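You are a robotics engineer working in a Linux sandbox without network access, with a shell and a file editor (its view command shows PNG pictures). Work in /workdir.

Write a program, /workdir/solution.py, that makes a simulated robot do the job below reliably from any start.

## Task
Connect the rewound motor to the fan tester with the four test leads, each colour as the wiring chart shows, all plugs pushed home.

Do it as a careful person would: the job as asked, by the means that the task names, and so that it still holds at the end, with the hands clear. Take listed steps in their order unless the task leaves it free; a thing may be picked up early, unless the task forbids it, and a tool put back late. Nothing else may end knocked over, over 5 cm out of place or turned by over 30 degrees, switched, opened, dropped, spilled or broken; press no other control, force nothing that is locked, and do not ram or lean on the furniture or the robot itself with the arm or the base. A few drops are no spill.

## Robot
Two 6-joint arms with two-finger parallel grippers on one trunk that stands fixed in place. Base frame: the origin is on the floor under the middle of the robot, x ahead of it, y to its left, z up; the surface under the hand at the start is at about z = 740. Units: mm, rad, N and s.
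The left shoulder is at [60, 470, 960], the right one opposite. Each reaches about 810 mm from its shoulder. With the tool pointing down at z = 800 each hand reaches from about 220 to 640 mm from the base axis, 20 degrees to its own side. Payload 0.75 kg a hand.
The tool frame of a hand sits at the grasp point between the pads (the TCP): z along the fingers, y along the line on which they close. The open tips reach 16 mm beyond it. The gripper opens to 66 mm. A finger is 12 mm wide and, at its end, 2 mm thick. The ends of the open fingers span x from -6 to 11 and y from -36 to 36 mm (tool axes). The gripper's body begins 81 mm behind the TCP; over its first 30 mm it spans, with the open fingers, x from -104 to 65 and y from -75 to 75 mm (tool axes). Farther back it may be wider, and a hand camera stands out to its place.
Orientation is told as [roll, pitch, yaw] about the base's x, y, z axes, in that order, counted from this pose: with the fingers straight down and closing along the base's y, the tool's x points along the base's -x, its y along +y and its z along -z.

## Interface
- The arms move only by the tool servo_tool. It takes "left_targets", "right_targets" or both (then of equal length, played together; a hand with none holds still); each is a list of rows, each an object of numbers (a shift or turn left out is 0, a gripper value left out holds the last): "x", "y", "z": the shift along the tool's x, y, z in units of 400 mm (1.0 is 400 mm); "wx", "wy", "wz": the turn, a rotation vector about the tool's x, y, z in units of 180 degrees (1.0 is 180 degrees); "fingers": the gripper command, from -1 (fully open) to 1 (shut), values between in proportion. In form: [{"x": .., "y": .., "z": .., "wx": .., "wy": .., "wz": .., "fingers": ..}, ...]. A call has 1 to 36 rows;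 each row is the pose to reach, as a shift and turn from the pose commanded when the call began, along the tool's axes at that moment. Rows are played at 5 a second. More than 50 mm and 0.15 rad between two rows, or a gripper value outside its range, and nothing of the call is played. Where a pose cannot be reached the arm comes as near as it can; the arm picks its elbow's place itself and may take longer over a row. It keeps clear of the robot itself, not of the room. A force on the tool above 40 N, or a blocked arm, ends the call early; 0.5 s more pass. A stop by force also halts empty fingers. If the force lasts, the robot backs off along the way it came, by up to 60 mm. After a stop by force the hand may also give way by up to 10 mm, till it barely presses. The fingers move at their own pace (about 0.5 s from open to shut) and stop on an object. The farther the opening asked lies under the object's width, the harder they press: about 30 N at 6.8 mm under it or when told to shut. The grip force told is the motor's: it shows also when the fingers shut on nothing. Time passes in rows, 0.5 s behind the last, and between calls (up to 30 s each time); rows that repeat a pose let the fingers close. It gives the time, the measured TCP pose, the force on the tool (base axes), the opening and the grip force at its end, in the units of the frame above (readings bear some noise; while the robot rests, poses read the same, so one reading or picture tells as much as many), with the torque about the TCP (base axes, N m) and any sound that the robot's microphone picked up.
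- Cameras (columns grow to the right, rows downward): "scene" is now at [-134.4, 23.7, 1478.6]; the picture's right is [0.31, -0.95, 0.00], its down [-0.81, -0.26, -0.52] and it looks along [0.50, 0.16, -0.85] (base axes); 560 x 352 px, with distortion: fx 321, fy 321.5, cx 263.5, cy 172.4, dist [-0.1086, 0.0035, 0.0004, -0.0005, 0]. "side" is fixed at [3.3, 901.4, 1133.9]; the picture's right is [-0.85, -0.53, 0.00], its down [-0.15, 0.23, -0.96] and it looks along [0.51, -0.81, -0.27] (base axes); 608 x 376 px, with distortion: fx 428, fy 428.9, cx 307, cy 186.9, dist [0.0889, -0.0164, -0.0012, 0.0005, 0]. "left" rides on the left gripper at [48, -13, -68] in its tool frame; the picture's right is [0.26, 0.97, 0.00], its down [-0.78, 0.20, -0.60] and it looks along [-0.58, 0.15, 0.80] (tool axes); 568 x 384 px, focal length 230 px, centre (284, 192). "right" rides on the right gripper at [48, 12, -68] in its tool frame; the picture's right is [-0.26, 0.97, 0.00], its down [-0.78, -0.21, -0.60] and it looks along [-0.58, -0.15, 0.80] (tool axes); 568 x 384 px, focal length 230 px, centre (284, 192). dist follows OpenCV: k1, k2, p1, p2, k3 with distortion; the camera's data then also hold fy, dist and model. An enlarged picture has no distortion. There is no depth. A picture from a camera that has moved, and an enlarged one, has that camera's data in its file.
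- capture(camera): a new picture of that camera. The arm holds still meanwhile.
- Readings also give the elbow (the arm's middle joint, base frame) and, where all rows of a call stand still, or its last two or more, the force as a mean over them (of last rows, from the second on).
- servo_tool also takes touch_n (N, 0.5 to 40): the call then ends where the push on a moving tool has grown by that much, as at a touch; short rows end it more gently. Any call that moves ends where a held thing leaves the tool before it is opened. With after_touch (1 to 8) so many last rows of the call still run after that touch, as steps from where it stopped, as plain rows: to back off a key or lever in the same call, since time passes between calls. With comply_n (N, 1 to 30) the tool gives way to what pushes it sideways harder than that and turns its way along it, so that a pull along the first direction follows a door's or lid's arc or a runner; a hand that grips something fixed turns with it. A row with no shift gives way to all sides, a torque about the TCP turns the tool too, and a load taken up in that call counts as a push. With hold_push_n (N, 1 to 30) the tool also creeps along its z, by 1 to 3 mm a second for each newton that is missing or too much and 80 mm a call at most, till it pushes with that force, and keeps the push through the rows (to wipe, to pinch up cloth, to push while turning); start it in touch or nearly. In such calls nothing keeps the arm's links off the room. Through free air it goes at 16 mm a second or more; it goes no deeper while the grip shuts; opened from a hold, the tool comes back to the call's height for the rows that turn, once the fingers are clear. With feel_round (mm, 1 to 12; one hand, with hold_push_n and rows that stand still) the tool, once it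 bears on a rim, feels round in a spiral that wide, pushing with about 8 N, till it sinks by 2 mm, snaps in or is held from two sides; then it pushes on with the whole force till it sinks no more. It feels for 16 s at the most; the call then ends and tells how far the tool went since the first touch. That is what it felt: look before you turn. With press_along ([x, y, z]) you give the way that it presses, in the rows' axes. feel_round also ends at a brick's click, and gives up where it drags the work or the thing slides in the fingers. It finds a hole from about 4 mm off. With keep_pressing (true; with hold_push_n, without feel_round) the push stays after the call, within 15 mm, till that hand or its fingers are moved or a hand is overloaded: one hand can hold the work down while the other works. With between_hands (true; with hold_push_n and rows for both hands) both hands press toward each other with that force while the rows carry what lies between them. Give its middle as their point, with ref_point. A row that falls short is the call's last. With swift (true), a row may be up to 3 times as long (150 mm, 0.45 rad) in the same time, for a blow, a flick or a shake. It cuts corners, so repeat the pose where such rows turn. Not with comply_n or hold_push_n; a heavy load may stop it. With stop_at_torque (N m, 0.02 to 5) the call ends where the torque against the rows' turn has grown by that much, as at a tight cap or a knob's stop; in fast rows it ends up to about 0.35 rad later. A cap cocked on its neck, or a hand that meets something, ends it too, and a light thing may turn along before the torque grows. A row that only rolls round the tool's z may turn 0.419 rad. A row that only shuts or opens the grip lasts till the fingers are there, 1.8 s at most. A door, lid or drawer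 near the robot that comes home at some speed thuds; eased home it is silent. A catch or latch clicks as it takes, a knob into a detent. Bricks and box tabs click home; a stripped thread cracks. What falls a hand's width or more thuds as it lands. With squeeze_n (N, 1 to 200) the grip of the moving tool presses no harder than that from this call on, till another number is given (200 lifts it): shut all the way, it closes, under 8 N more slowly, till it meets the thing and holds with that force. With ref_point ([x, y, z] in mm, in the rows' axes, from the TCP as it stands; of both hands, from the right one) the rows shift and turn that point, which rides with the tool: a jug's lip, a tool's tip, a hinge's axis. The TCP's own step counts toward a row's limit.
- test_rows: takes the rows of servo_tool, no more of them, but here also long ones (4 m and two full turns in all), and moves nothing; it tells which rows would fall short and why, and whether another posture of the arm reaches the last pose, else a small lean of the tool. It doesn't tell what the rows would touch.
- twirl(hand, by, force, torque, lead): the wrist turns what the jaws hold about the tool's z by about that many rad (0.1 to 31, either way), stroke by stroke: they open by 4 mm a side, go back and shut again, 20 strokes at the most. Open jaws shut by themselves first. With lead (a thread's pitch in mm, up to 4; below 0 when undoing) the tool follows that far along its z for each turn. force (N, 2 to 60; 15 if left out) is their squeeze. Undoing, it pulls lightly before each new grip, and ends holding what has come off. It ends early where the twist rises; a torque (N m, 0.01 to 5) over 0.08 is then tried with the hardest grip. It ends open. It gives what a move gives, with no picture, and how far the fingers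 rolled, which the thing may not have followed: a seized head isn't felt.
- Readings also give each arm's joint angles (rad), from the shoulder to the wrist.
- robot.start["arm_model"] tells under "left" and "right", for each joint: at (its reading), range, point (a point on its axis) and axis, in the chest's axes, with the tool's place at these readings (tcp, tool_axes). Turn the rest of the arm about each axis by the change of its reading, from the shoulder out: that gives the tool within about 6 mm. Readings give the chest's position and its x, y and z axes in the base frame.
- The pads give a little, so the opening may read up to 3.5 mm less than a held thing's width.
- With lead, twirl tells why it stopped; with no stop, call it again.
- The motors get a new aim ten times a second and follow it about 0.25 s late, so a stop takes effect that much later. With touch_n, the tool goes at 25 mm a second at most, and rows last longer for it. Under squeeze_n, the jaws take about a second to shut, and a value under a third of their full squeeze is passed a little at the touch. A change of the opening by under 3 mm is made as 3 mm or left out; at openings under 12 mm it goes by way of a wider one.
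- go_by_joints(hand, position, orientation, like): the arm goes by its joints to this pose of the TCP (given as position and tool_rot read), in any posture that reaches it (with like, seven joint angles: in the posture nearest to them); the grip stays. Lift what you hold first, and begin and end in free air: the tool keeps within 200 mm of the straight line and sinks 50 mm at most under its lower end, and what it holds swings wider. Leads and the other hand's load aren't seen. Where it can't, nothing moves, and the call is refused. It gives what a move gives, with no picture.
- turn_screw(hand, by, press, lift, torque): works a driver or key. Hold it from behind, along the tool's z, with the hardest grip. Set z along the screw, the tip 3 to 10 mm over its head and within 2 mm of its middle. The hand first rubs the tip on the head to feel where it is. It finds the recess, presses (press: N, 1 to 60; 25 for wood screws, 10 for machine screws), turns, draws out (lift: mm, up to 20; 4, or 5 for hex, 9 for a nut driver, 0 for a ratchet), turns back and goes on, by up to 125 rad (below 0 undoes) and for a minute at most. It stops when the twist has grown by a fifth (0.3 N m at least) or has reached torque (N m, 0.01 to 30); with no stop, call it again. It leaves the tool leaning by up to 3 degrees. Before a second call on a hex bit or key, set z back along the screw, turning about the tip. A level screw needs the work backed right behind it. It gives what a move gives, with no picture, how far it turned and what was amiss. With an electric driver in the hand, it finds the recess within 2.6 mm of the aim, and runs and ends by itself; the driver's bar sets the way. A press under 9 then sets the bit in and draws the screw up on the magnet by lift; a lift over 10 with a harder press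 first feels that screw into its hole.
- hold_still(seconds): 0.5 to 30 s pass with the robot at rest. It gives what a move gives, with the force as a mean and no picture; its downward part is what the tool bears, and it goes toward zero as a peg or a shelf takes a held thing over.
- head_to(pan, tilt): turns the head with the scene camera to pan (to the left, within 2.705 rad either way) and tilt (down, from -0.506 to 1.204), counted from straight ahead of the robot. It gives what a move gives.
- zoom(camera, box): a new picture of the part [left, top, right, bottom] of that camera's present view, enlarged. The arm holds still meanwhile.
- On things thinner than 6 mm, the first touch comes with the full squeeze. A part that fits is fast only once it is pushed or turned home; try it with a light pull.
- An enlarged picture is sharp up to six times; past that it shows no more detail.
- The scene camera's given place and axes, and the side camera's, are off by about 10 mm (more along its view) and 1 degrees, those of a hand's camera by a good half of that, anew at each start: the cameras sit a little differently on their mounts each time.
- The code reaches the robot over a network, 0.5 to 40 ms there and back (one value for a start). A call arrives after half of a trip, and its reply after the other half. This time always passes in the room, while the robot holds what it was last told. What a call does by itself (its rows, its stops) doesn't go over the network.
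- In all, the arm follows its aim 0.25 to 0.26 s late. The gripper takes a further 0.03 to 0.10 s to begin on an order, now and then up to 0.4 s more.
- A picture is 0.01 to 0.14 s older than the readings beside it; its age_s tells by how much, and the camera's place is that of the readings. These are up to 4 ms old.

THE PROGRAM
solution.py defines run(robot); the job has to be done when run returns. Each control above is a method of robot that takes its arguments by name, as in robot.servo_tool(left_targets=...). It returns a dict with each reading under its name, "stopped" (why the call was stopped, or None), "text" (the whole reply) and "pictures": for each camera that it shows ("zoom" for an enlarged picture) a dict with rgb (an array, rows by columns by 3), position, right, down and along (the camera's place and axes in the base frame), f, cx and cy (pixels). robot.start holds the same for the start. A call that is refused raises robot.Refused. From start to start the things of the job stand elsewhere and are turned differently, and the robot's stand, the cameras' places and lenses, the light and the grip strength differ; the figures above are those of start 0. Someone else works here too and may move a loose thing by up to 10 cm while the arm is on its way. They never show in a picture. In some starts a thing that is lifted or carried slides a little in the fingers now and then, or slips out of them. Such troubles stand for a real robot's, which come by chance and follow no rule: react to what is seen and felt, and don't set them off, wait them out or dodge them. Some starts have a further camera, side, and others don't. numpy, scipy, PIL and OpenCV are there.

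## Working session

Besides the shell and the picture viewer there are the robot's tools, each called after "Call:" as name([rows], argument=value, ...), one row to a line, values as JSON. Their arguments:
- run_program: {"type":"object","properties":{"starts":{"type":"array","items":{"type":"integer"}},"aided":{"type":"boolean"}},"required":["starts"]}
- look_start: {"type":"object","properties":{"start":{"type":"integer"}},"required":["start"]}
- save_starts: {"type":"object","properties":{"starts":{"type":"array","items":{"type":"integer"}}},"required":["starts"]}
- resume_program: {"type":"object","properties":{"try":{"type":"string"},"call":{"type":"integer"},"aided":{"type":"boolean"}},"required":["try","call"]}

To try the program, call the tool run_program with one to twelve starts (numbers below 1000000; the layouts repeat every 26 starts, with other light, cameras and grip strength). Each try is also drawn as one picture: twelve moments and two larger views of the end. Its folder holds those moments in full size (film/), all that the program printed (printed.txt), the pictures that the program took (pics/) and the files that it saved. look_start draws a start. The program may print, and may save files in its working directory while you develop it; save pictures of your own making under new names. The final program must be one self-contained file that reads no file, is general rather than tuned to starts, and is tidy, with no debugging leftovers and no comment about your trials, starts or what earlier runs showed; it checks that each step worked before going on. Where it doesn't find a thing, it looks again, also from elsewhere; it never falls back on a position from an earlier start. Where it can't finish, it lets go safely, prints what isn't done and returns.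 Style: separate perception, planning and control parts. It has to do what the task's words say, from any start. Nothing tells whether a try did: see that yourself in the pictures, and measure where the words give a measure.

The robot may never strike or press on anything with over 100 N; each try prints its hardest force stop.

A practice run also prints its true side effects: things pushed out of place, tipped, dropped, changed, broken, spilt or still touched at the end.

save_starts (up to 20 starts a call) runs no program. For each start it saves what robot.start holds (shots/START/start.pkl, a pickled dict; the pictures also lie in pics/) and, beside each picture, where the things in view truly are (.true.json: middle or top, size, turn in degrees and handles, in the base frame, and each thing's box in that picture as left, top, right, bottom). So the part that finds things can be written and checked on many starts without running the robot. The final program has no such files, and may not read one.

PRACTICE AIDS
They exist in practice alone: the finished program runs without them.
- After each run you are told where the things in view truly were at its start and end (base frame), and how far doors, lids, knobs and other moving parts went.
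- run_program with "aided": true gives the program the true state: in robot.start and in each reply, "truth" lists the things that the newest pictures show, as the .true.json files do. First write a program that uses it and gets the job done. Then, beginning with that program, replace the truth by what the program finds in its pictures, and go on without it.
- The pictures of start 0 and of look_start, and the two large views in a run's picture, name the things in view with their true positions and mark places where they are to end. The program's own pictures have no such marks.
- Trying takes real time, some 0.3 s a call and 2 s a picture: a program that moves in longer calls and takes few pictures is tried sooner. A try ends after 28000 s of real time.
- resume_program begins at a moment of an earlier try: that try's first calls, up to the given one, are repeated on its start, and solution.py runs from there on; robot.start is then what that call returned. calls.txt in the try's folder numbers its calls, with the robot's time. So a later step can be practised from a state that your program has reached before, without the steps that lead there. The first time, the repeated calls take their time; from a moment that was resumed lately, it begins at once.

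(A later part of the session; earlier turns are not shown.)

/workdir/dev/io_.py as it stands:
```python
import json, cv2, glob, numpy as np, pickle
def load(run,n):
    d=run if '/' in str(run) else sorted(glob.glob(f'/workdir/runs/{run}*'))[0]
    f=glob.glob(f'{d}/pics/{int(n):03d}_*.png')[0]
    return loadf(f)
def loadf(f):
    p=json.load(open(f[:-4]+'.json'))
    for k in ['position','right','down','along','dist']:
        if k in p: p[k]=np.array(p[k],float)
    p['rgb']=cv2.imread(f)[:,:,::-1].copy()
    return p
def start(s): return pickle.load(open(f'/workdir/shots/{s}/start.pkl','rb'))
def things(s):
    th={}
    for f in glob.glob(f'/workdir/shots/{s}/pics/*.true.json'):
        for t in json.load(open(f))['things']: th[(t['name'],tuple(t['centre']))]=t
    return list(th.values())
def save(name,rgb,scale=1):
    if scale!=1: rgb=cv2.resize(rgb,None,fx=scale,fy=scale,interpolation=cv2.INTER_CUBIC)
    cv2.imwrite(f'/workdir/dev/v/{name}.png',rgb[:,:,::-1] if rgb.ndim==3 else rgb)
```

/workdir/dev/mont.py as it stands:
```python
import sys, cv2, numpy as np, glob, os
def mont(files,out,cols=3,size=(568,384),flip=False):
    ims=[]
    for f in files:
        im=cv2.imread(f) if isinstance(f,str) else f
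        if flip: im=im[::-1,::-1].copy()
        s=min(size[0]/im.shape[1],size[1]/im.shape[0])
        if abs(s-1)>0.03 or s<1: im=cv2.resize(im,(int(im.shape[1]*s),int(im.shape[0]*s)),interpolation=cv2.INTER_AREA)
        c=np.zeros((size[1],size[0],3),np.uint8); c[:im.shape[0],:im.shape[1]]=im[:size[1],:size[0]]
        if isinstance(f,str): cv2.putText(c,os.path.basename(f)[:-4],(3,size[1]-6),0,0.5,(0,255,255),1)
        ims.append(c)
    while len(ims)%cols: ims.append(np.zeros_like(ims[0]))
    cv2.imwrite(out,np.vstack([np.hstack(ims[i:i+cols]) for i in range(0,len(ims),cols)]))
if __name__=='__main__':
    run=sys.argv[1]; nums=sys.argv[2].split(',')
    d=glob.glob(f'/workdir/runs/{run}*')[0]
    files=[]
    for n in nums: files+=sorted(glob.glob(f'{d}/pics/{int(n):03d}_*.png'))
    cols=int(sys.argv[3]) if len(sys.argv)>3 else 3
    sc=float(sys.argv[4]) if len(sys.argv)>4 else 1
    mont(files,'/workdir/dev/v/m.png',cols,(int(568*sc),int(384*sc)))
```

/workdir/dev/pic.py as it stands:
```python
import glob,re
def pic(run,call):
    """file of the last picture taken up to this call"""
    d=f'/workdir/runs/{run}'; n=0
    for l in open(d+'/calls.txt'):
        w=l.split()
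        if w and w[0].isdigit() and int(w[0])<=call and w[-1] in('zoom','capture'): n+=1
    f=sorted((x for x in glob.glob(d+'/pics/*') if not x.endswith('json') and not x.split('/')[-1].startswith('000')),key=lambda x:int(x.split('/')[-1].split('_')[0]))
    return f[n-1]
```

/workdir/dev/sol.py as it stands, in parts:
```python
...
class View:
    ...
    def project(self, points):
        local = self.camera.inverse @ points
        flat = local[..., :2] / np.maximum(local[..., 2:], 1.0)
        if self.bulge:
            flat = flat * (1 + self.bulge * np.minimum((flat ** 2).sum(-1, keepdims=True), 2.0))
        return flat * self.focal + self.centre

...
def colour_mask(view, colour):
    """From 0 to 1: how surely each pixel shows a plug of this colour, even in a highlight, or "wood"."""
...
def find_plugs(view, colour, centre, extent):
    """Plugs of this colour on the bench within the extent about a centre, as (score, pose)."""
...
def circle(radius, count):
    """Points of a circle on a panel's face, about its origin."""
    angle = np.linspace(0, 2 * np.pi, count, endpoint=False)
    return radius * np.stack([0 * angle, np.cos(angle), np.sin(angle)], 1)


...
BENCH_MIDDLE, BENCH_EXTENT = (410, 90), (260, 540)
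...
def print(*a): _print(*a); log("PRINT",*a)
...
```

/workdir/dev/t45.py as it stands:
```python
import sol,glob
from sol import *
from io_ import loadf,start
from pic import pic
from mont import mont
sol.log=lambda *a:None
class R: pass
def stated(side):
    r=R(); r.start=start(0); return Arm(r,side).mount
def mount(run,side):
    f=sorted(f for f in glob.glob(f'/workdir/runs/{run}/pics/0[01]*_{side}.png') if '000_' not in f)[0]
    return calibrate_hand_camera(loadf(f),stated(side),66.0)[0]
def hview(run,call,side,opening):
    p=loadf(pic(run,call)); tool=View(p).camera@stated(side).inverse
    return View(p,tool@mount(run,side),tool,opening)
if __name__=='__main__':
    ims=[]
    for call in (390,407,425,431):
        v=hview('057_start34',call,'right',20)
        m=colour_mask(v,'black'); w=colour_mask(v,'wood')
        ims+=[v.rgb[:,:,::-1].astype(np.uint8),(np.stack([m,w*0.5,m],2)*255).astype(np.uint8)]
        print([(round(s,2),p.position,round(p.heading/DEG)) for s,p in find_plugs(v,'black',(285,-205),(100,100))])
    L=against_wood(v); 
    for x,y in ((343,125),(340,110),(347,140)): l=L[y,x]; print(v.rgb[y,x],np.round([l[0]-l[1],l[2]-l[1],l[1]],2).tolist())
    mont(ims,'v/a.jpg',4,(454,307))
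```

Call:
run_program(starts=[26,32,34,37,40,42,43,31])

```text
start 26: the program ran to its end; ended at 863 s after 561 calls; force stops 0; side effects: none; picture: runs/060_start26/film.png
truly, at the start (base frame, mm): yellow test lead middle [472.0, 235.0, 743.0]; yellow test plug middle [443.0, 498.0, 746.0], turned -48.0 degrees; yellow test plug middle [505.0, -28.0, 746.0], turned -42.0 degrees; black test lead middle [337.0, 149.0, 743.0]; black test plug middle [362.0, 409.0, 746.0], turned -102.0 degrees; black test plug middle [313.0, -109.0, 746.0], turned -33.0 degrees; red test lead middle [381.0, 112.0, 743.0]; red test plug middle [415.0, 383.0, 746.0], turned -129.0 degrees; red test plug middle [351.0, -158.0, 746.0], turned -26.0 degrees; blue test lead middle [478.0, 146.0, 743.0]; blue test plug middle [476.0, 406.0, 746.0], turned 172.0 degrees; blue test plug middle [471.0, -114.0, 746.0], turned 7.0 degrees; rewound motor middle [608.0, 296.0, 805.0], turned -82.0 degrees; fan tester middle [626.0, 34.0, 815.0], turned -104.0 degrees; cabin fan rotor middle [387.0, -324.0, 754.0], turned -50.0 degrees
truly, at the end (base frame, mm): yellow test lead middle [411.0, 161.0, 761.0]; yellow test plug middle [531.0, 215.0, 788.0], turned 96.0 degrees; yellow test plug middle [543.0, 31.0, 788.0], turned 77.0 degrees; black test lead middle [412.0, 217.0, 763.0]; black test plug middle [519.0, 306.0, 788.0], turned -79.0 degrees; black test plug middle [566.0, 120.0, 788.0], turned 76.0 degrees; red test lead middle [414.0, 163.0, 757.0]; red test plug middle [512.0, 352.0, 788.0], turned -79.0 degrees; red test plug middle [533.0, -14.0, 788.0], turned -104.0 degrees; blue test lead middle [412.0, 167.0, 762.0]; blue test plug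 middle [526.0, 261.0, 788.0], turned -81.0 degrees; blue test plug middle [555.0, 75.0, 788.0], turned 78.0 degrees; knurled thumb screw middle [342.0, -472.0, 757.0], turned -90.0 degrees; knurled thumb screw middle [388.0, -472.0, 757.0], turned -90.0 degrees; cabin fan rotor middle [387.0, -324.0, 754.0], turned -50.0 degrees; cabin fan rear guard middle [570.0, -410.0, 762.0], turned -78.0 degrees
All eight plugs are home, as the wiring chart shows.

start 32: the program ran to its end; ended at 1031 s after 617 calls; force stops 0; side effects: none; picture: runs/060_start32/film.png
truly, at the start (base frame, mm): yellow test lead middle [379.0, 145.0, 743.0]; yellow test plug middle [427.0, 413.0, 746.0], turned -36.0 degrees; yellow test plug middle [331.0, -123.0, 746.0], turned -43.0 degrees; black test lead middle [505.0, 158.0, 743.0]; black test plug middle [543.0, 415.0, 746.0], turned -107.0 degrees; black test plug middle [454.0, -94.0, 746.0], turned 178.0 degrees; red test lead middle [442.0, 22.0, 743.0]; red test plug middle [449.0, 294.0, 746.0], turned -127.0 degrees; red test plug middle [443.0, -249.0, 746.0], turned -38.0 degrees; blue test lead middle [495.0, 18.0, 743.0]; blue test plug middle [493.0, 274.0, 746.0], turned -133.0 degrees; blue test plug middle [503.0, -240.0, 746.0], turned -21.0 degrees; rewound motor middle [605.0, 182.0, 805.0], turned -97.0 degrees; fan tester middle [580.0, -60.0, 815.0], turned -93.0 degrees
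truly, at the end (base frame, mm): yellow test lead middle [372.0, 40.0, 762.0]; yellow test plug middle [511.0, 124.0, 788.0], turned -95.0 degrees; yellow test plug middle [500.0, -79.0, 788.0], turned -88.0 degrees; black test lead middle [440.0, 128.0, 751.0]; black test plug middle [522.0, 216.0, 788.0], turned -96.0 degrees; black test plug middle [442.0, -90.0, 746.0], turned -7.0 degrees; red test lead middle [424.0, 79.0, 755.0]; red test plug middle [528.0, 261.0, 788.0], turned -96.0 degrees; red test plug middle [498.0, -126.0, 788.0], turned 90.0 degrees; blue test lead middle [439.0, 21.0, 764.0]; blue test plug middle [517.0, 170.0, 788.0], turned -96.0 degrees; blue test plug middle [502.0, -34.0, 788.0], turned -93.0 degrees; knurled thumb screw middle [342.0, -572.0, 757.0], turned -90.0 degrees; knurled thumb screw middle [388.0, -572.0, 757.0], turned -90.0 degrees; cabin fan rotor middle [387.0, -424.0, 754.0], turned -50.0 degrees; cabin fan rear guard middle [570.0, -510.0, 762.0], turned -78.0 degrees
Setback: the black plug is not where it was seen.
Setback: the black plug is not where it was seen.
Setback: the black plug is not where it was seen.
Setback: the black plug is not where it was seen.
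Setback: the black plug is not where it was seen.
Setback: the black plug is not where it was seen.
Setback: the black plug is not where it was seen.
Setback: the black plug is not where it was seen.
Setback: the black plug is not where it was seen.
Not done: the black lead is not plugged into the tester.

start 34: the program ran to its end; ended at 924 s after 596 calls; force stops 0; side effects: none; picture: runs/060_start34/film.png
truly, at the start (base frame, mm): yellow test lead middle [247.0, 47.0, 743.0]; yellow test plug middle [252.0, 319.0, 746.0], turned -27.0 degrees; yellow test plug middle [242.0, -225.0, 746.0], turned -33.0 degrees; black test lead middle [298.0, 52.0, 743.0]; black test plug middle [319.0, 312.0, 746.0], turned -100.0 degrees; black test plug middle [279.0, -207.0, 746.0], turned -32.0 degrees; red test lead middle [399.0, 137.0, 743.0]; red test plug middle [397.0, 409.0, 746.0], turned -109.0 degrees; red test plug middle [403.0, -133.0, 746.0], turned -1.0 degrees; blue test lead middle [364.0, 59.0, 743.0]; blue test plug middle [446.0, 298.0, 746.0], turned -158.0 degrees; blue test plug middle [337.0, -197.0, 746.0], turned -46.0 degrees; fan tester middle [550.0, -46.0, 815.0], turned -104.0 degrees; rewound motor middle [565.0, 212.0, 805.0], turned -79.0 degrees
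truly, at the end (base frame, mm): yellow test lead middle [343.0, 53.0, 762.0]; yellow test plug middle [492.0, 128.0, 788.0], turned -78.0 degrees; yellow test plug middle [468.0, -50.0, 788.0], turned 61.0 degrees; black test lead middle [351.0, 136.0, 762.0]; black test plug middle [476.0, 218.0, 788.0], turned -76.0 degrees; black test plug middle [489.0, 39.0, 788.0], turned 79.0 degrees; red test lead middle [352.0, 91.0, 757.0]; red test plug middle [468.0, 264.0, 788.0], turned -76.0 degrees; red test plug middle [457.0, -95.0, 788.0], turned 80.0 degrees; blue test lead middle [354.0, 98.0, 761.0]; blue test plug middle [484.0, 173.0, 788.0], turned -78.0 degrees; blue test plug middle [479.0, -5.0, 788.0], turned 78.0 degrees; knurled thumb screw middle [292.0, -522.0, 757.0], turned -90.0 degrees; knurled thumb screw middle [338.0, -522.0, 757.0], turned -90.0 degrees; cabin fan rotor middle [337.0, -374.0, 754.0], turned -50.0 degrees; cabin fan rear guard middle [520.0, -460.0, 762.0], turned -78.0 degrees
All eight plugs are home, as the wiring chart shows.

start 37: the program ran to its end; ended at 804 s after 520 calls; force stops 0; side effects: none; picture: runs/060_start37/film.png
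truly, at the start (base frame, mm): yellow test lead middle [271.0, 96.0, 743.0]; yellow test plug middle [279.0, 367.0, 746.0], turned -27.0 degrees; yellow test plug middle [263.0, -176.0, 746.0], turned -34.0 degrees; black test lead middle [337.0, 74.0, 743.0]; black test plug middle [355.0, 334.0, 746.0], turned -100.0 degrees; black test plug middle [320.0, -185.0, 746.0], turned -32.0 degrees; red test lead middle [370.0, 39.0, 743.0]; red test plug middle [386.0, 312.0, 746.0], turned -124.0 degrees; red test plug middle [358.0, -232.0, 746.0], turned -27.0 degrees; blue test lead middle [436.0, 91.0, 743.0]; blue test plug middle [457.0, 351.0, 746.0], turned -155.0 degrees; blue test plug middle [419.0, -167.0, 746.0], turned -22.0 degrees; rewound motor middle [571.0, 220.0, 805.0], turned -94.0 degrees; fan tester middle [592.0, -27.0, 815.0], turned -92.0 degrees; cabin fan rotor middle [337.0, -374.0, 754.0], turned -50.0 degrees
truly, at the end (base frame, mm): yellow test lead middle [360.0, 61.0, 761.0]; yellow test plug middle [480.0, 157.0, 788.0], turned -92.0 degrees; yellow test plug middle [512.0, -47.0, 788.0], turned -90.0 degrees; black test lead middle [373.0, 152.0, 762.0]; black test plug middle [486.0, 249.0, 788.0], turned -91.0 degrees; black test plug middle [515.0, 45.0, 788.0], turned 89.0 degrees; red test lead middle [406.0, 101.0, 756.0]; red test plug middle [489.0, 295.0, 788.0], turned -92.0 degrees; red test plug middle [510.0, -93.0, 788.0], turned -93.0 degrees; blue test lead middle [374.0, 110.0, 759.0]; blue test plug middle [483.0, 203.0, 788.0], turned -91.0 degrees; blue test plug middle [513.0, -1.0, 788.0], turned 101.0 degrees; knurled thumb screw middle [338.0, -522.0, 757.0], turned -90.0 degrees; knurled thumb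 screw middle [292.0, -522.0, 757.0], turned -90.0 degrees; cabin fan rotor middle [337.0, -374.0, 754.0], turned -50.0 degrees; cabin fan rear guard middle [520.0, -460.0, 762.0], turned -78.0 degrees
All eight plugs are home, as the wiring chart shows.

start 40: the program ran to its end; ended at 836 s after 538 calls; force stops 0; side effects: none; picture: runs/060_start40/film.png
truly, at the start (base frame, mm): yellow test lead middle [271.0, 167.0, 743.0]; yellow test plug middle [279.0, 438.0, 746.0], turned -27.0 degrees; yellow test plug middle [262.0, -105.0, 746.0], turned -34.0 degrees; black test lead middle [367.0, 40.0, 744.0]; black test plug middle [354.0, 296.0, 746.0], turned -30.0 degrees; black test plug middle [352.0, -211.0, 746.0], turned 175.0 degrees; red test lead middle [381.0, 137.0, 742.0]; red test plug middle [364.0, 408.0, 746.0], turned -119.0 degrees; red test plug middle [401.0, -131.0, 746.0], turned 46.0 degrees; blue test lead middle [364.0, 52.0, 744.0]; blue test plug middle [420.0, 306.0, 746.0], turned -83.0 degrees; blue test plug middle [316.0, -203.0, 746.0], turned -75.0 degrees; fan tester middle [571.0, -14.0, 815.0], turned -82.0 degrees; cabin fan rotor middle [337.0, -374.0, 754.0], turned -50.0 degrees; rewound motor middle [576.0, 239.0, 805.0], turned -88.0 degrees
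truly, at the end (base frame, mm): yellow test lead middle [360.0, 55.0, 761.0]; yellow test plug middle [492.0, 167.0, 788.0], turned -83.0 degrees; yellow test plug middle [496.0, -47.0, 788.0], turned -80.0 degrees; black test lead middle [361.0, 139.0, 760.0]; black test plug middle [489.0, 259.0, 788.0], turned -85.0 degrees; black test plug middle [483.0, 44.0, 788.0], turned -91.0 degrees; red test lead middle [406.0, 99.0, 757.0]; red test plug middle [486.0, 305.0, 788.0], turned -81.0 degrees; red test plug middle [502.0, -93.0, 788.0], turned -84.0 degrees; blue test lead middle [367.0, 97.0, 759.0]; blue test plug middle [491.0, 213.0, 788.0], turned -85.0 degrees; blue test plug middle [490.0, -1.0, 788.0], turned -83.0 degrees; knurled thumb screw middle [338.0, -522.0, 757.0], turned -90.0 degrees; knurled thumb screw middle [292.0, -522.0, 757.0], turned -90.0 degrees; cabin fan rotor middle [337.0, -374.0, 754.0], turned -50.0 degrees; cabin fan rear guard middle [520.0, -460.0, 762.0], turned -78.0 degrees
All eight plugs are home, as the wiring chart shows.

start 42: the program ran to its end; ended at 879 s after 563 calls; force stops 1, the hardest at 40 N; side effects: none; picture: runs/060_start42/film.png
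truly, at the start (base frame, mm): yellow test lead middle [248.0, 92.0, 743.0]; yellow test plug middle [252.0, 364.0, 746.0], turned -26.0 degrees; yellow test plug middle [245.0, -180.0, 746.0], turned -33.0 degrees; black test lead middle [407.0, 56.0, 743.0]; black test plug middle [342.0, 308.0, 746.0], turned 0.0 degrees; black test plug middle [479.0, -192.0, 747.0], turned -72.0 degrees; red test lead middle [462.0, 4.0, 743.0]; red test plug middle [452.0, 277.0, 746.0], turned -122.0 degrees; red test plug middle [474.0, -267.0, 746.0], turned 27.0 degrees; blue test lead middle [357.0, 50.0, 743.0]; blue test plug middle [419.0, 303.0, 746.0], turned 174.0 degrees; blue test plug middle [322.0, -206.0, 746.0], turned -13.0 degrees; rewound motor middle [578.0, 211.0, 805.0], turned -92.0 degrees; fan tester middle [590.0, -26.0, 815.0], turned -94.0 degrees; cabin fan rotor middle [337.0, -374.0, 754.0], turned -50.0 degrees
truly, at the end (base frame, mm): yellow test lead middle [363.0, 60.0, 761.0]; yellow test plug middle [490.0, 145.0, 788.0], turned -91.0 degrees; yellow test plug middle [510.0, -44.0, 788.0], turned -94.0 degrees; black test lead middle [417.0, 158.0, 762.0]; black test plug middle [492.0, 237.0, 788.0], turned -90.0 degrees; black test plug middle [516.0, 48.0, 788.0], turned -96.0 degrees; red test lead middle [401.0, 97.0, 756.0]; red test plug middle [494.0, 283.0, 788.0], turned -89.0 degrees; red test plug middle [507.0, -90.0, 788.0], turned -95.0 degrees; blue test lead middle [375.0, 97.0, 759.0]; blue test plug middle [492.0, 191.0, 788.0], turned -90.0 degrees; blue test plug middle [514.0, 2.0, 788.0], turned -94.0 degrees; knurled thumb screw middle [338.0, -522.0, 757.0], turned -90.0 degrees; knurled thumb screw middle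 [292.0, -522.0, 757.0], turned -90.0 degrees; cabin fan rotor middle [337.0, -374.0, 754.0], turned -50.0 degrees; cabin fan rear guard middle [520.0, -460.0, 762.0], turned -78.0 degrees
All eight plugs are home, as the wiring chart shows.

start 43: the program ran to its end; ended at 823 s after 533 calls; force stops 0; side effects: none; picture: runs/060_start43/film.png
truly, at the start (base frame, mm): yellow test lead middle [342.0, 93.0, 743.0]; yellow test plug middle [336.0, 365.0, 746.0], turned -24.0 degrees; yellow test plug middle [349.0, -179.0, 746.0], turned -31.0 degrees; black test lead middle [383.0, 159.0, 743.0]; black test plug middle [404.0, 419.0, 746.0], turned -101.0 degrees; black test plug middle [364.0, -99.0, 746.0], turned -32.0 degrees; red test lead middle [423.0, 106.0, 743.0]; red test plug middle [439.0, 378.0, 746.0], turned -123.0 degrees; red test plug middle [412.0, -165.0, 746.0], turned -26.0 degrees; blue test lead middle [517.0, 148.0, 743.0]; blue test plug middle [515.0, 409.0, 746.0], turned -151.0 degrees; blue test plug middle [522.0, -111.0, 746.0], turned -17.0 degrees; cabin fan rotor middle [387.0, -374.0, 754.0], turned -50.0 degrees; fan tester middle [622.0, -9.0, 815.0], turned -89.0 degrees; rewound motor middle [630.0, 233.0, 805.0], turned -98.0 degrees
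truly, at the end (base frame, mm): yellow test lead middle [406.0, 82.0, 761.0]; yellow test plug middle [536.0, 177.0, 788.0], turned -100.0 degrees; yellow test plug middle [544.0, -34.0, 788.0], turned -89.0 degrees; black test lead middle [420.0, 175.0, 761.0]; black test plug middle [549.0, 268.0, 788.0], turned -97.0 degrees; black test plug middle [542.0, 58.0, 788.0], turned 92.0 degrees; red test lead middle [459.0, 123.0, 756.0]; red test plug middle [554.0, 313.0, 788.0], turned -96.0 degrees; red test plug middle [545.0, -80.0, 788.0], turned -90.0 degrees; blue test lead middle [417.0, 121.0, 758.0]; blue test plug middle [542.0, 222.0, 788.0], turned -98.0 degrees; blue test plug middle [542.0, 12.0, 788.0], turned -89.0 degrees; knurled thumb screw middle [342.0, -522.0, 757.0], turned -90.0 degrees; knurled thumb screw middle [388.0, -522.0, 757.0], turned -90.0 degrees; cabin fan rotor middle [387.0, -374.0, 754.0], turned -50.0 degrees; cabin fan rear guard middle [570.0, -460.0, 762.0], turned -78.0 degrees
All eight plugs are home, as the wiring chart shows.

start 31: the program ran to its end; ended at 837 s after 526 calls; force stops 0; side effects: none; picture: runs/060_start31/film.png
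truly, at the start (base frame, mm): yellow test lead middle [334.0, 120.0, 743.0]; yellow test plug middle [334.0, 391.0, 746.0], turned -25.0 degrees; yellow test plug middle [298.0, -145.0, 746.0], turned 152.0 degrees; black test lead middle [347.0, 3.0, 744.0]; black test plug middle [316.0, 257.0, 748.0], turned -8.0 degrees; black test plug middle [349.0, -253.0, 746.0], turned -91.0 degrees; red test lead middle [400.0, -53.0, 743.0]; red test plug middle [403.0, 220.0, 746.0], turned -121.0 degrees; red test plug middle [399.0, -324.0, 746.0], turned -24.0 degrees; blue test lead middle [437.0, 64.0, 743.0]; blue test plug middle [413.0, 324.0, 746.0], turned -146.0 degrees; blue test plug middle [464.0, -194.0, 746.0], turned -12.0 degrees; fan tester middle [591.0, -136.0, 815.0], turned -94.0 degrees; rewound motor middle [584.0, 110.0, 805.0], turned -95.0 degrees; cabin fan rotor middle [337.0, -474.0, 754.0], turned -50.0 degrees
truly, at the end (base frame, mm): yellow test lead middle [376.0, -17.0, 761.0]; yellow test plug middle [492.0, 49.0, 788.0], turned -95.0 degrees; yellow test plug middle [510.0, -153.0, 788.0], turned -93.0 degrees; black test lead middle [380.0, 32.0, 760.0]; black test plug middle [499.0, 141.0, 788.0], turned -94.0 degrees; black test plug middle [516.0, -62.0, 788.0], turned -95.0 degrees; red test lead middle [410.0, -3.0, 757.0]; red test plug middle [504.0, 187.0, 788.0], turned -94.0 degrees; red test plug middle [507.0, -199.0, 788.0], turned 88.0 degrees; blue test lead middle [383.0, 13.0, 758.0]; blue test plug middle [495.0, 95.0, 788.0], turned 81.0 degrees; blue test plug middle [513.0, -108.0, 788.0], turned 88.0 degrees; knurled thumb screw middle [338.0, -622.0, 757.0], turned -90.0 degrees; knurled thumb screw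 middle [292.0, -622.0, 757.0], turned -90.0 degrees; cabin fan rotor middle [337.0, -474.0, 754.0], turned -50.0 degrees; cabin fan rear guard middle [520.0, -560.0, 762.0], turned -78.0 degrees
All eight plugs are home, as the wiring chart shows.
```

```bash
cd /workdir/dev; python3 summ.py 060 | cut -c1-260 | grep -v "SNAP F[0-9]* n[0-9]* d[0-9]*$"; awk '/CHOICE black tester/{n++} n>=1{print}' ../runs/060_start32/log.txt | grep -n "CHOICE\|sight\|refit\|TROUBLE\|lay\|SEEN\|lying black" | tail -60 | cut -c1-200
```

```text
== 060_start26
  blu/t r t15 r0 s180 TOW0 @168 a(1 1 -0) sw12 w12 lay aside ([408.  -40.  746.5] -91.33)
  bla/t l t30 r0 s0 @508 a(1 2 3) sw12 w12 i5/12 z1 p10 e3(0.5 -0.7)>(7.3 0.3 -0.2) SNAP F3 n8 d7 <<All eight plugs are home, as the wiring chart shows.>>
== 060_start31
  yel/t r t25 r-5 s0 @472 a(-2 1 1) sw12 w12 i0/12 z-0 p5 e1(0.6 0.2)>(7.4 0.2 -0.2) SNAP F5 n7 d5 <<All eight plugs are home, as the wiring chart shows.>>
== 060_start32
  blu/t r t-30 r0 s0 TOW28 @119 a(-1 1 5) a(-2 0 1) sw2 w2 lay aside ([ 400.  -260.   746.5] -82.93)
  bla/t l t25 r5 s0 @532 <<Setback: the black plug is not where it was seen.>>
  bla/t l t15 r5 s180 TOW0 @542 <<Setback: the black plug is not where it was seen.>>
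  bla/t l t-15 r0 s0 TOW28 @552 <<Setback: the black plug is not where it was seen.>>
  bla/t l t20 r10 s0 @562 <<Setback: the black plug is not where it was seen.>>
  bla/t l t-30 r0 s0 TOW28 @572 <<Setback: the black plug is not where it was seen.>>
  bla/t l t15 r5 s180 TOW0 @582 <<Setback: the black plug is not where it was seen.>>
  bla/t l t30 r10 s180 TOW28 @592 <<Setback: the black plug is not where it was seen.>>
  bla/t l t35 r5 s0 TOW0 @603 <<Setback: the black plug is not where it was seen.>>
  bla/t l t30 r5 s0 @613 <<Setback: the black plug is not where it was seen.>> <<Not done: the black lead is not plugged into the tester.>>
== 060_start34
  blu/t r t15 r0 s180 TOW0 @307 a(0 1 -1) sw12 w12 lay aside ([ 329.  -120.   746.5] -82.42)
  bla/t l t30 r-5 s0 @411
  yel/t r t30 r-10 s-15 @531 a(-2 2 1) sw13 w12 i5/12 z-0 p10 e1(-0.2 -0.3)>(4.1 1.6 -0.6) SNAP F7 n18 d9 <<All eight plugs are home, as the wiring chart shows.>>
== 060_start37
  yel/t r t30 r-10 s0 @462 a(-2 1 -0) sw12 w12 i5/12 z0 p10 e3(-0.2 0.5)>(7.3 0.6 0.2) SNAP F5 n9 d5 <<All eight plugs are home, as the wiring chart shows.>>
== 060_start40
  bla/t l t30 r5 s0 @276
  yel/t r t25 r-5 s0 @481 a(-0 -0 -0) sw12 w12 i0/12 z0 p5 e4(-0.2 0.4)>(6.8 0.3 -0.0) SNAP F4 n7 d5 <<All eight plugs are home, as the wiring chart shows.>>
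== 060_start42
  bla/t r t15 r-10 s180 TOW0 @56 a(-1 0 1) sw12 w12 lay aside ([363.  -80.  746.5] -70.10)
  yel/t r t30 r-10 s-15 @504 a(-2 1 2) sw12 w12 i5/12 z-0 p9 e2(-0.0 0.1)>(6.2 -0.1 -0.2) SNAP F5 n11 d8 <<All eight plugs are home, as the wiring chart shows.>>
== 060_start43
  blu/t r t30 r-10 s180 TOW28 @50 a(2 1 1) sw2 w2 lay aside ([ 474.  -200.   746.5] -69.01)
  yel/m l t20 r0 s0 @487 a(3 -0 1) sw12 w12 i0/12 z1 p0 e1(-0.2 0.5)>(7.5 -0.2 -0.3) SNAP F3 n6 d5 <<All eight plugs are home, as the wiring chart shows.>>
1:CHOICE black tester 0.00 (left 25.00 5.00 0.00 0.00 False) call 532
2:sight ()
3:TROUBLE the black plug is not where it was seen call 535
7:lying black ((0.98 [455.5 -65.5] -88.50))
8:lying black ((1.21 [256. 566.] -2.50) (1.17 [199.  566.5] 177.50))
9:CHOICE black tester 0.00 (left 15.00 5.00 180.00 0 True) call 542
10:sight ()
11:TROUBLE the black plug is not where it was seen call 545
15:lying black ((0.96 [454.5 -65.5] -88.50) (0.89 [ 249. -207.] -38.50))
16:lying black ((1.24 [255. 566.] -5.00) (1.15 [197.5 566.5] 177.50))
17:CHOICE black tester 0.00 (left -15.00 0.00 0.00 28.00 True) call 552
18:sight ()
19:TROUBLE the black plug is not where it was seen call 554
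23:lying black ((0.98 [455.5 -65.5] -88.50))
24:lying black ((1.22 [197.5 567. ] 175.00))
25:CHOICE black tester 0.00 (left 20.00 10.00 0.00 0.00 False) call 562
26:sight ()
27:TROUBLE the black plug is not where it was seen call 565
31:lying black ((0.96 [454.5 -65.5] -88.50) (0.89 [ 249. -207.] -38.50))
32:lying black ((1.23 [255.  565.5] -5.00) (1.18 [198.  566.5] 175.00))
33:CHOICE black tester 0.00 (left -30.00 0.00 0.00 28.00 True) call 572
34:sight ()
35:TROUBLE the black plug is not where it was seen call 574
39:lying black ((0.97 [455.5 -65.5] -88.50) (0.92 [ 249. -207.] -38.50))
40:lying black ((1.24 [255. 566.] -5.00) (1.18 [199.  566.5] 177.50))
41:CHOICE black tester 0.00 (left 15.00 5.00 180.00 0 True) call 582
42:sight ((0.79 [ -32.5 -104.     0. ] 118.00) (0.72 [  9.  -59.5   0. ] 89.00))
43:TROUBLE the black plug is not where it was seen call 585
47:lying black ((0.98 [455.5 -65.5] -88.50))
48:lying black ((1.22 [256.  566.5] -2.50) (1.16 [199.  566.5] 177.50))
49:CHOICE black tester 0.00 (left 30.00 10.00 180.00 28.00 True) call 592
50:sight ()
51:TROUBLE the black plug is not where it was seen call 595
55:lying black ((0.96 [454.5 -65.5] -88.50) (0.80 [ 569.5 -436. ] -172.50))
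56:lying black ((1.25 [255. 566.] -5.00) (1.19 [200. 566.] -180.00))
57:CHOICE black tester 0.00 (left 35.00 5.00 0.00 0 True) call 603
58:sight ()
59:TROUBLE the black plug is not where it was seen call 606
63:lying black ((0.98 [455.5 -61.5] -86.00))
64:lying black ((1.21 [198. 567.] 177.50))
65:CHOICE black tester 0.00 (left 30.00 5.00 0.00 0.00 False) call 613
66:sight ()
67:TROUBLE the black plug is not where it was seen call 616
```

View /workdir/runs/060_start32/film.png

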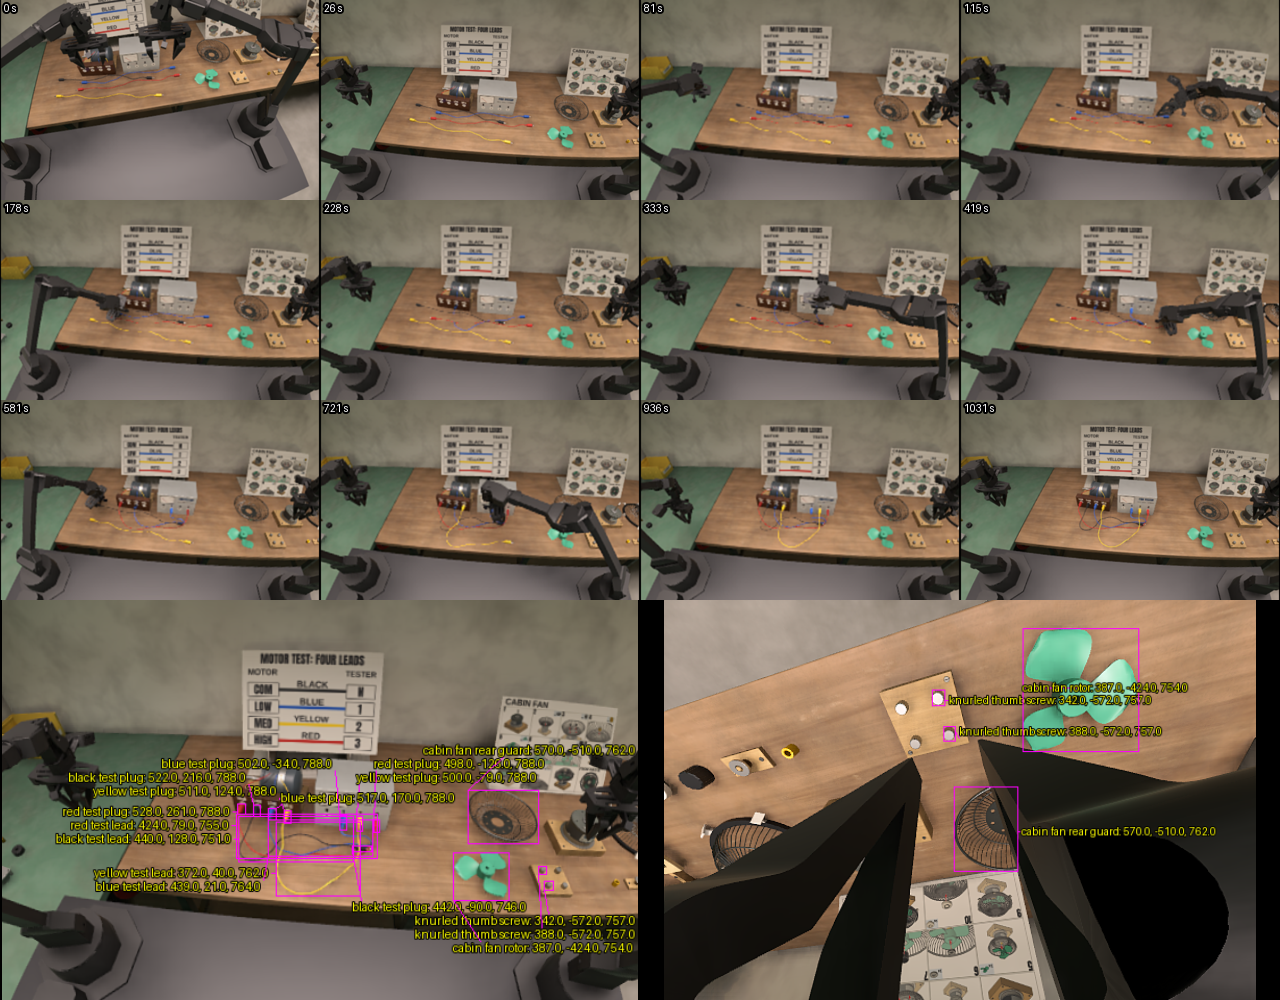

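```bash
cd /workdir/dev; grep -n "lying black\|CHOICE" ../runs/060_start32/log.txt | head -22 | cut -c1-170; python3 - <<'E'
from t45 import *
r='060_start32'
v=hview(r,542,'left',66); m=colour_mask(v,'black'); w=colour_mask(v,'wood')
im=v.rgb[:,:,::-1].astype(np.uint8).copy()
f=find_plugs(v,'black',BENCH_MIDDLE,BENCH_EXTENT); print([(s,p.position) for s,p in f])
for s,p in f: cv2.circle(im,tuple(int(x) for x in v.project(p.position)),14,(0,255,255),1)
mont([im,(np.stack([m,w*0.5,m],2)*255).astype(np.uint8),pic(r,538),pic(r,539),pic(r,535)],'v/a.jpg',3)
E
```

```text
77:lying black ((1.22 [460.5 -92. ] -103.00) (1.19 [546.5 404.5] 74.50) (0.86 [516.5  25. ] 98.50))
81:CHOICE blue motor 0.00 (left 20.00 -20.00 -15.00 0.00 False) call 57
149:lying black ((1.25 [462.5 -91.5] -86.00) (1.19 [546.5 403.5] 74.50))
153:CHOICE blue tester 0.00 (right -30.00 0.00 0.00 28.00 True) call 119
198:lying black ((1.22 [456. -90.] -98.00) (1.19 [546.5 403.5] 74.50) (0.81 [ 575.  -436.5] 175.00))
202:CHOICE blue tester 0.00 (right 30.00 10.00 15.00 0.00 False) call 167
273:lying black ((1.19 [546.5 404.5] 74.50) (0.81 [ 568.5 -436. ] -172.50))
276:CHOICE red tester 0.00 (right 25.00 15.00 15.00 0.00 False) call 230
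351:lying black ((1.18 [546.5 403.5] 74.50) (0.82 [ 568.5 -435.5] -172.50))
354:CHOICE red motor 0.00 (left 20.00 -5.00 -15.00 0.00 False) call 297
422:lying black ((1.20 [546.5 403.5] 74.50) (1.05 [448. -81.] -106.00) (0.91 [ 249. -207.] -38.50))
424:CHOICE black motor 0.00 (left 20.00 -10.00 -15.00 0.00 False) call 357
487:lying black ((1.06 [448. -81.] -106.00))
489:CHOICE yellow motor 0.00 (left 20.00 0.00 0.00 0.00 False) call 413
552:lying black ((1.05 [449.  -77.5] -98.50))
554:CHOICE yellow tester 0.00 (right 25.00 5.00 0.00 0.00 False) call 469
624:lying black ((0.97 [455.5 -65.5] -88.50) (0.91 [ 249. -207.] -38.50))
625:lying black ((1.20 [198.5 567. ] 177.50))
626:CHOICE black tester 0.00 (left 25.00 5.00 0.00 0.00 False) call 532
632:lying black ((0.98 [455.5 -65.5] -88.50))
633:lying black ((1.21 [256. 566.] -2.50) (1.17 [199.  566.5] 177.50))
634:CHOICE black tester 0.00 (left 15.00 5.00 180.00 0 True) call 542
[(np.float64(1.214887261390686), array([255. , 575. , 746.5])), (np.float64(1.1742953459421794), array([197. , 575.5, 746.5]))]
```

View /workdir/dev/v/a.jpg

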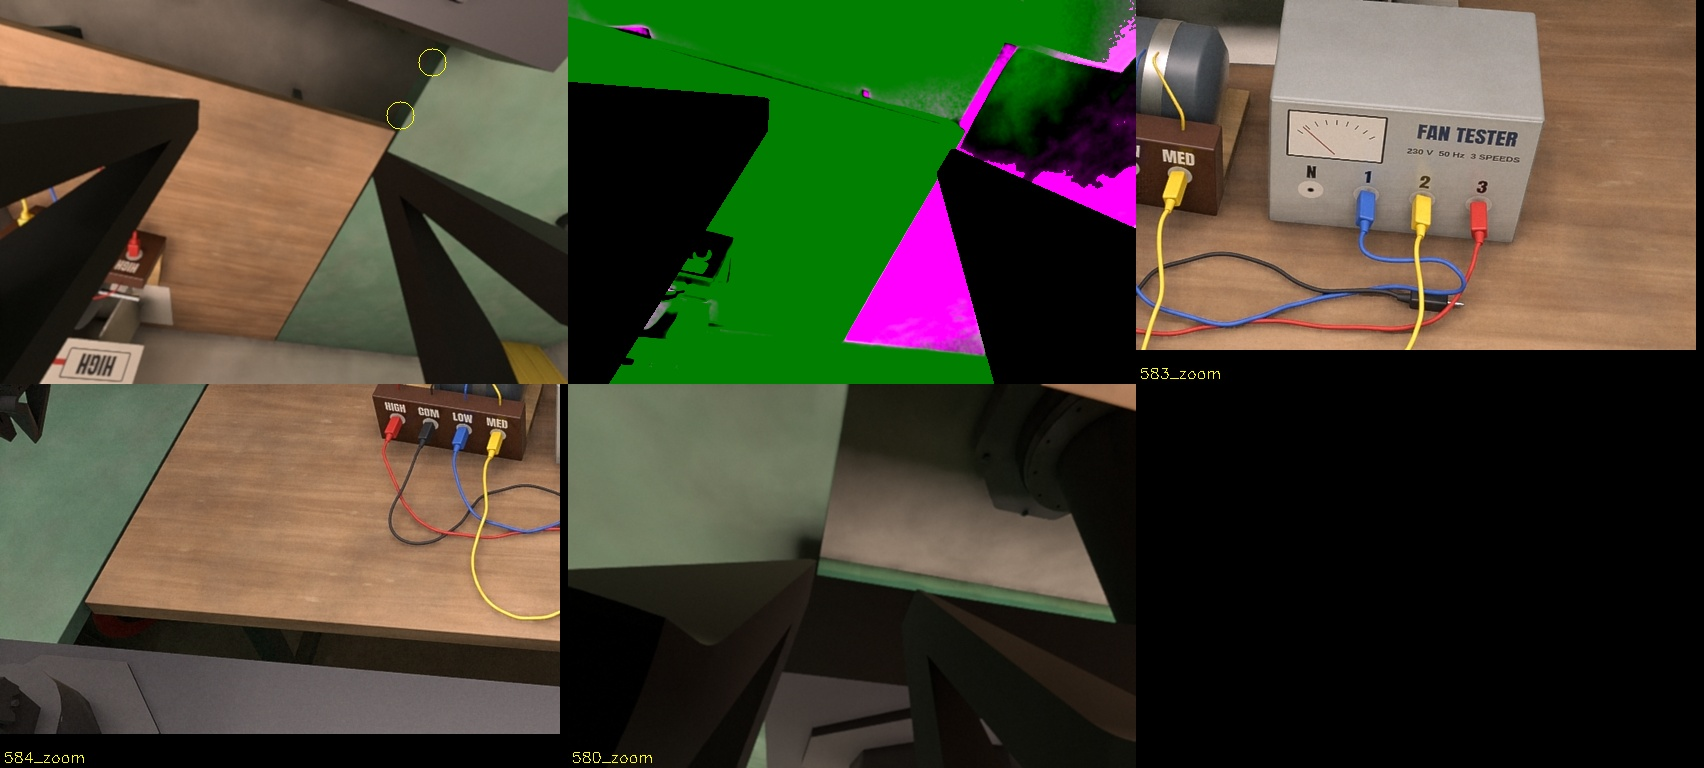

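```bash
cd /workdir/dev; cat e21.py; cat e20.py | head -40; grep -n "^adopt" ../runs/060_start32/log.txt | tail -1; grep -n "^panel" ../runs/060_start32/log.txt; sed -n 520,534p ../runs/060_start32/calls.txt
```

```text
def run(robot):
    def shot():
        r=robot.zoom(camera='scene',box=[130,120,410,296]); robot.capture(camera='right')
        _print(a.pose.position,a.opening,a.force,[(t['centre']) for t in things(r) if t['name']=='blue test plug'])
    R=Listener(Again(robot)); a=Arm(R,'right'); shot()
    _print(a.play([a.pose.shifted((a.pose.position[2] - BENCH_Z + 10) * DOWN)], stride=4.0, touch_n=4)); shot()
    a.grip(SOCKET_OPENING); shot()
    back = a.pose @ Pose((0, 0, -70)); a.play([back],stride=15.0); shot()
    a.play([back.shifted((0, 0, max(OVER_CORDS - back.position[2], 0)))], stride=15.0); shot()
    a.go(*plan_route('right',a.pose,PARKING['right'],[ROBOT_DECK])); shot()
import pickle
def run(robot):
    job=Job(robot); job.get_ready(); job.find_panels(); job.calibrate()
    P=lambda p:(p.position,p.axes)
    job.survey_bench(job.head)
    pl={c:[P(p) for p in job.loose_plugs(c,SURE_SCORE)] for c in COLOURS}
    pickle.dump(dict(s=[(s.side,P(s.reading),P(s.by_head),P(s.by_hand)) for s in job.sightings],plugs=pl,shift=job.head.shift,truth=things(robot.capture(camera='scene'))),open('sight.pkl','wb'))
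72:adopt [-0.4  0.5 -0.3 -0.9 -0.5  0. ] [-1.3 -0.   0.   3.7  0.3 -0.4] [18.6 25.   0. ]
3:panel motor 0.96 [517.2 161.  788.5] -7.48
4:panel tester 0.99 [499.4 -81.6 788.5] -2.43
520 779.0 s servo_tool
521 780.5 s servo_tool
522 781.3 s servo_tool
523 782.9 s servo_tool
524 784.6 s servo_tool
525 792.7 s servo_tool
526 796.8 s servo_tool
527 796.8 s zoom
528 797.7 s zoom
529 798.6 s zoom
530 798.6 s zoom
531 804.4 s servo_tool
532 804.4 s capture
533 813.7 s servo_tool
534 815.2 s servo_tool
```

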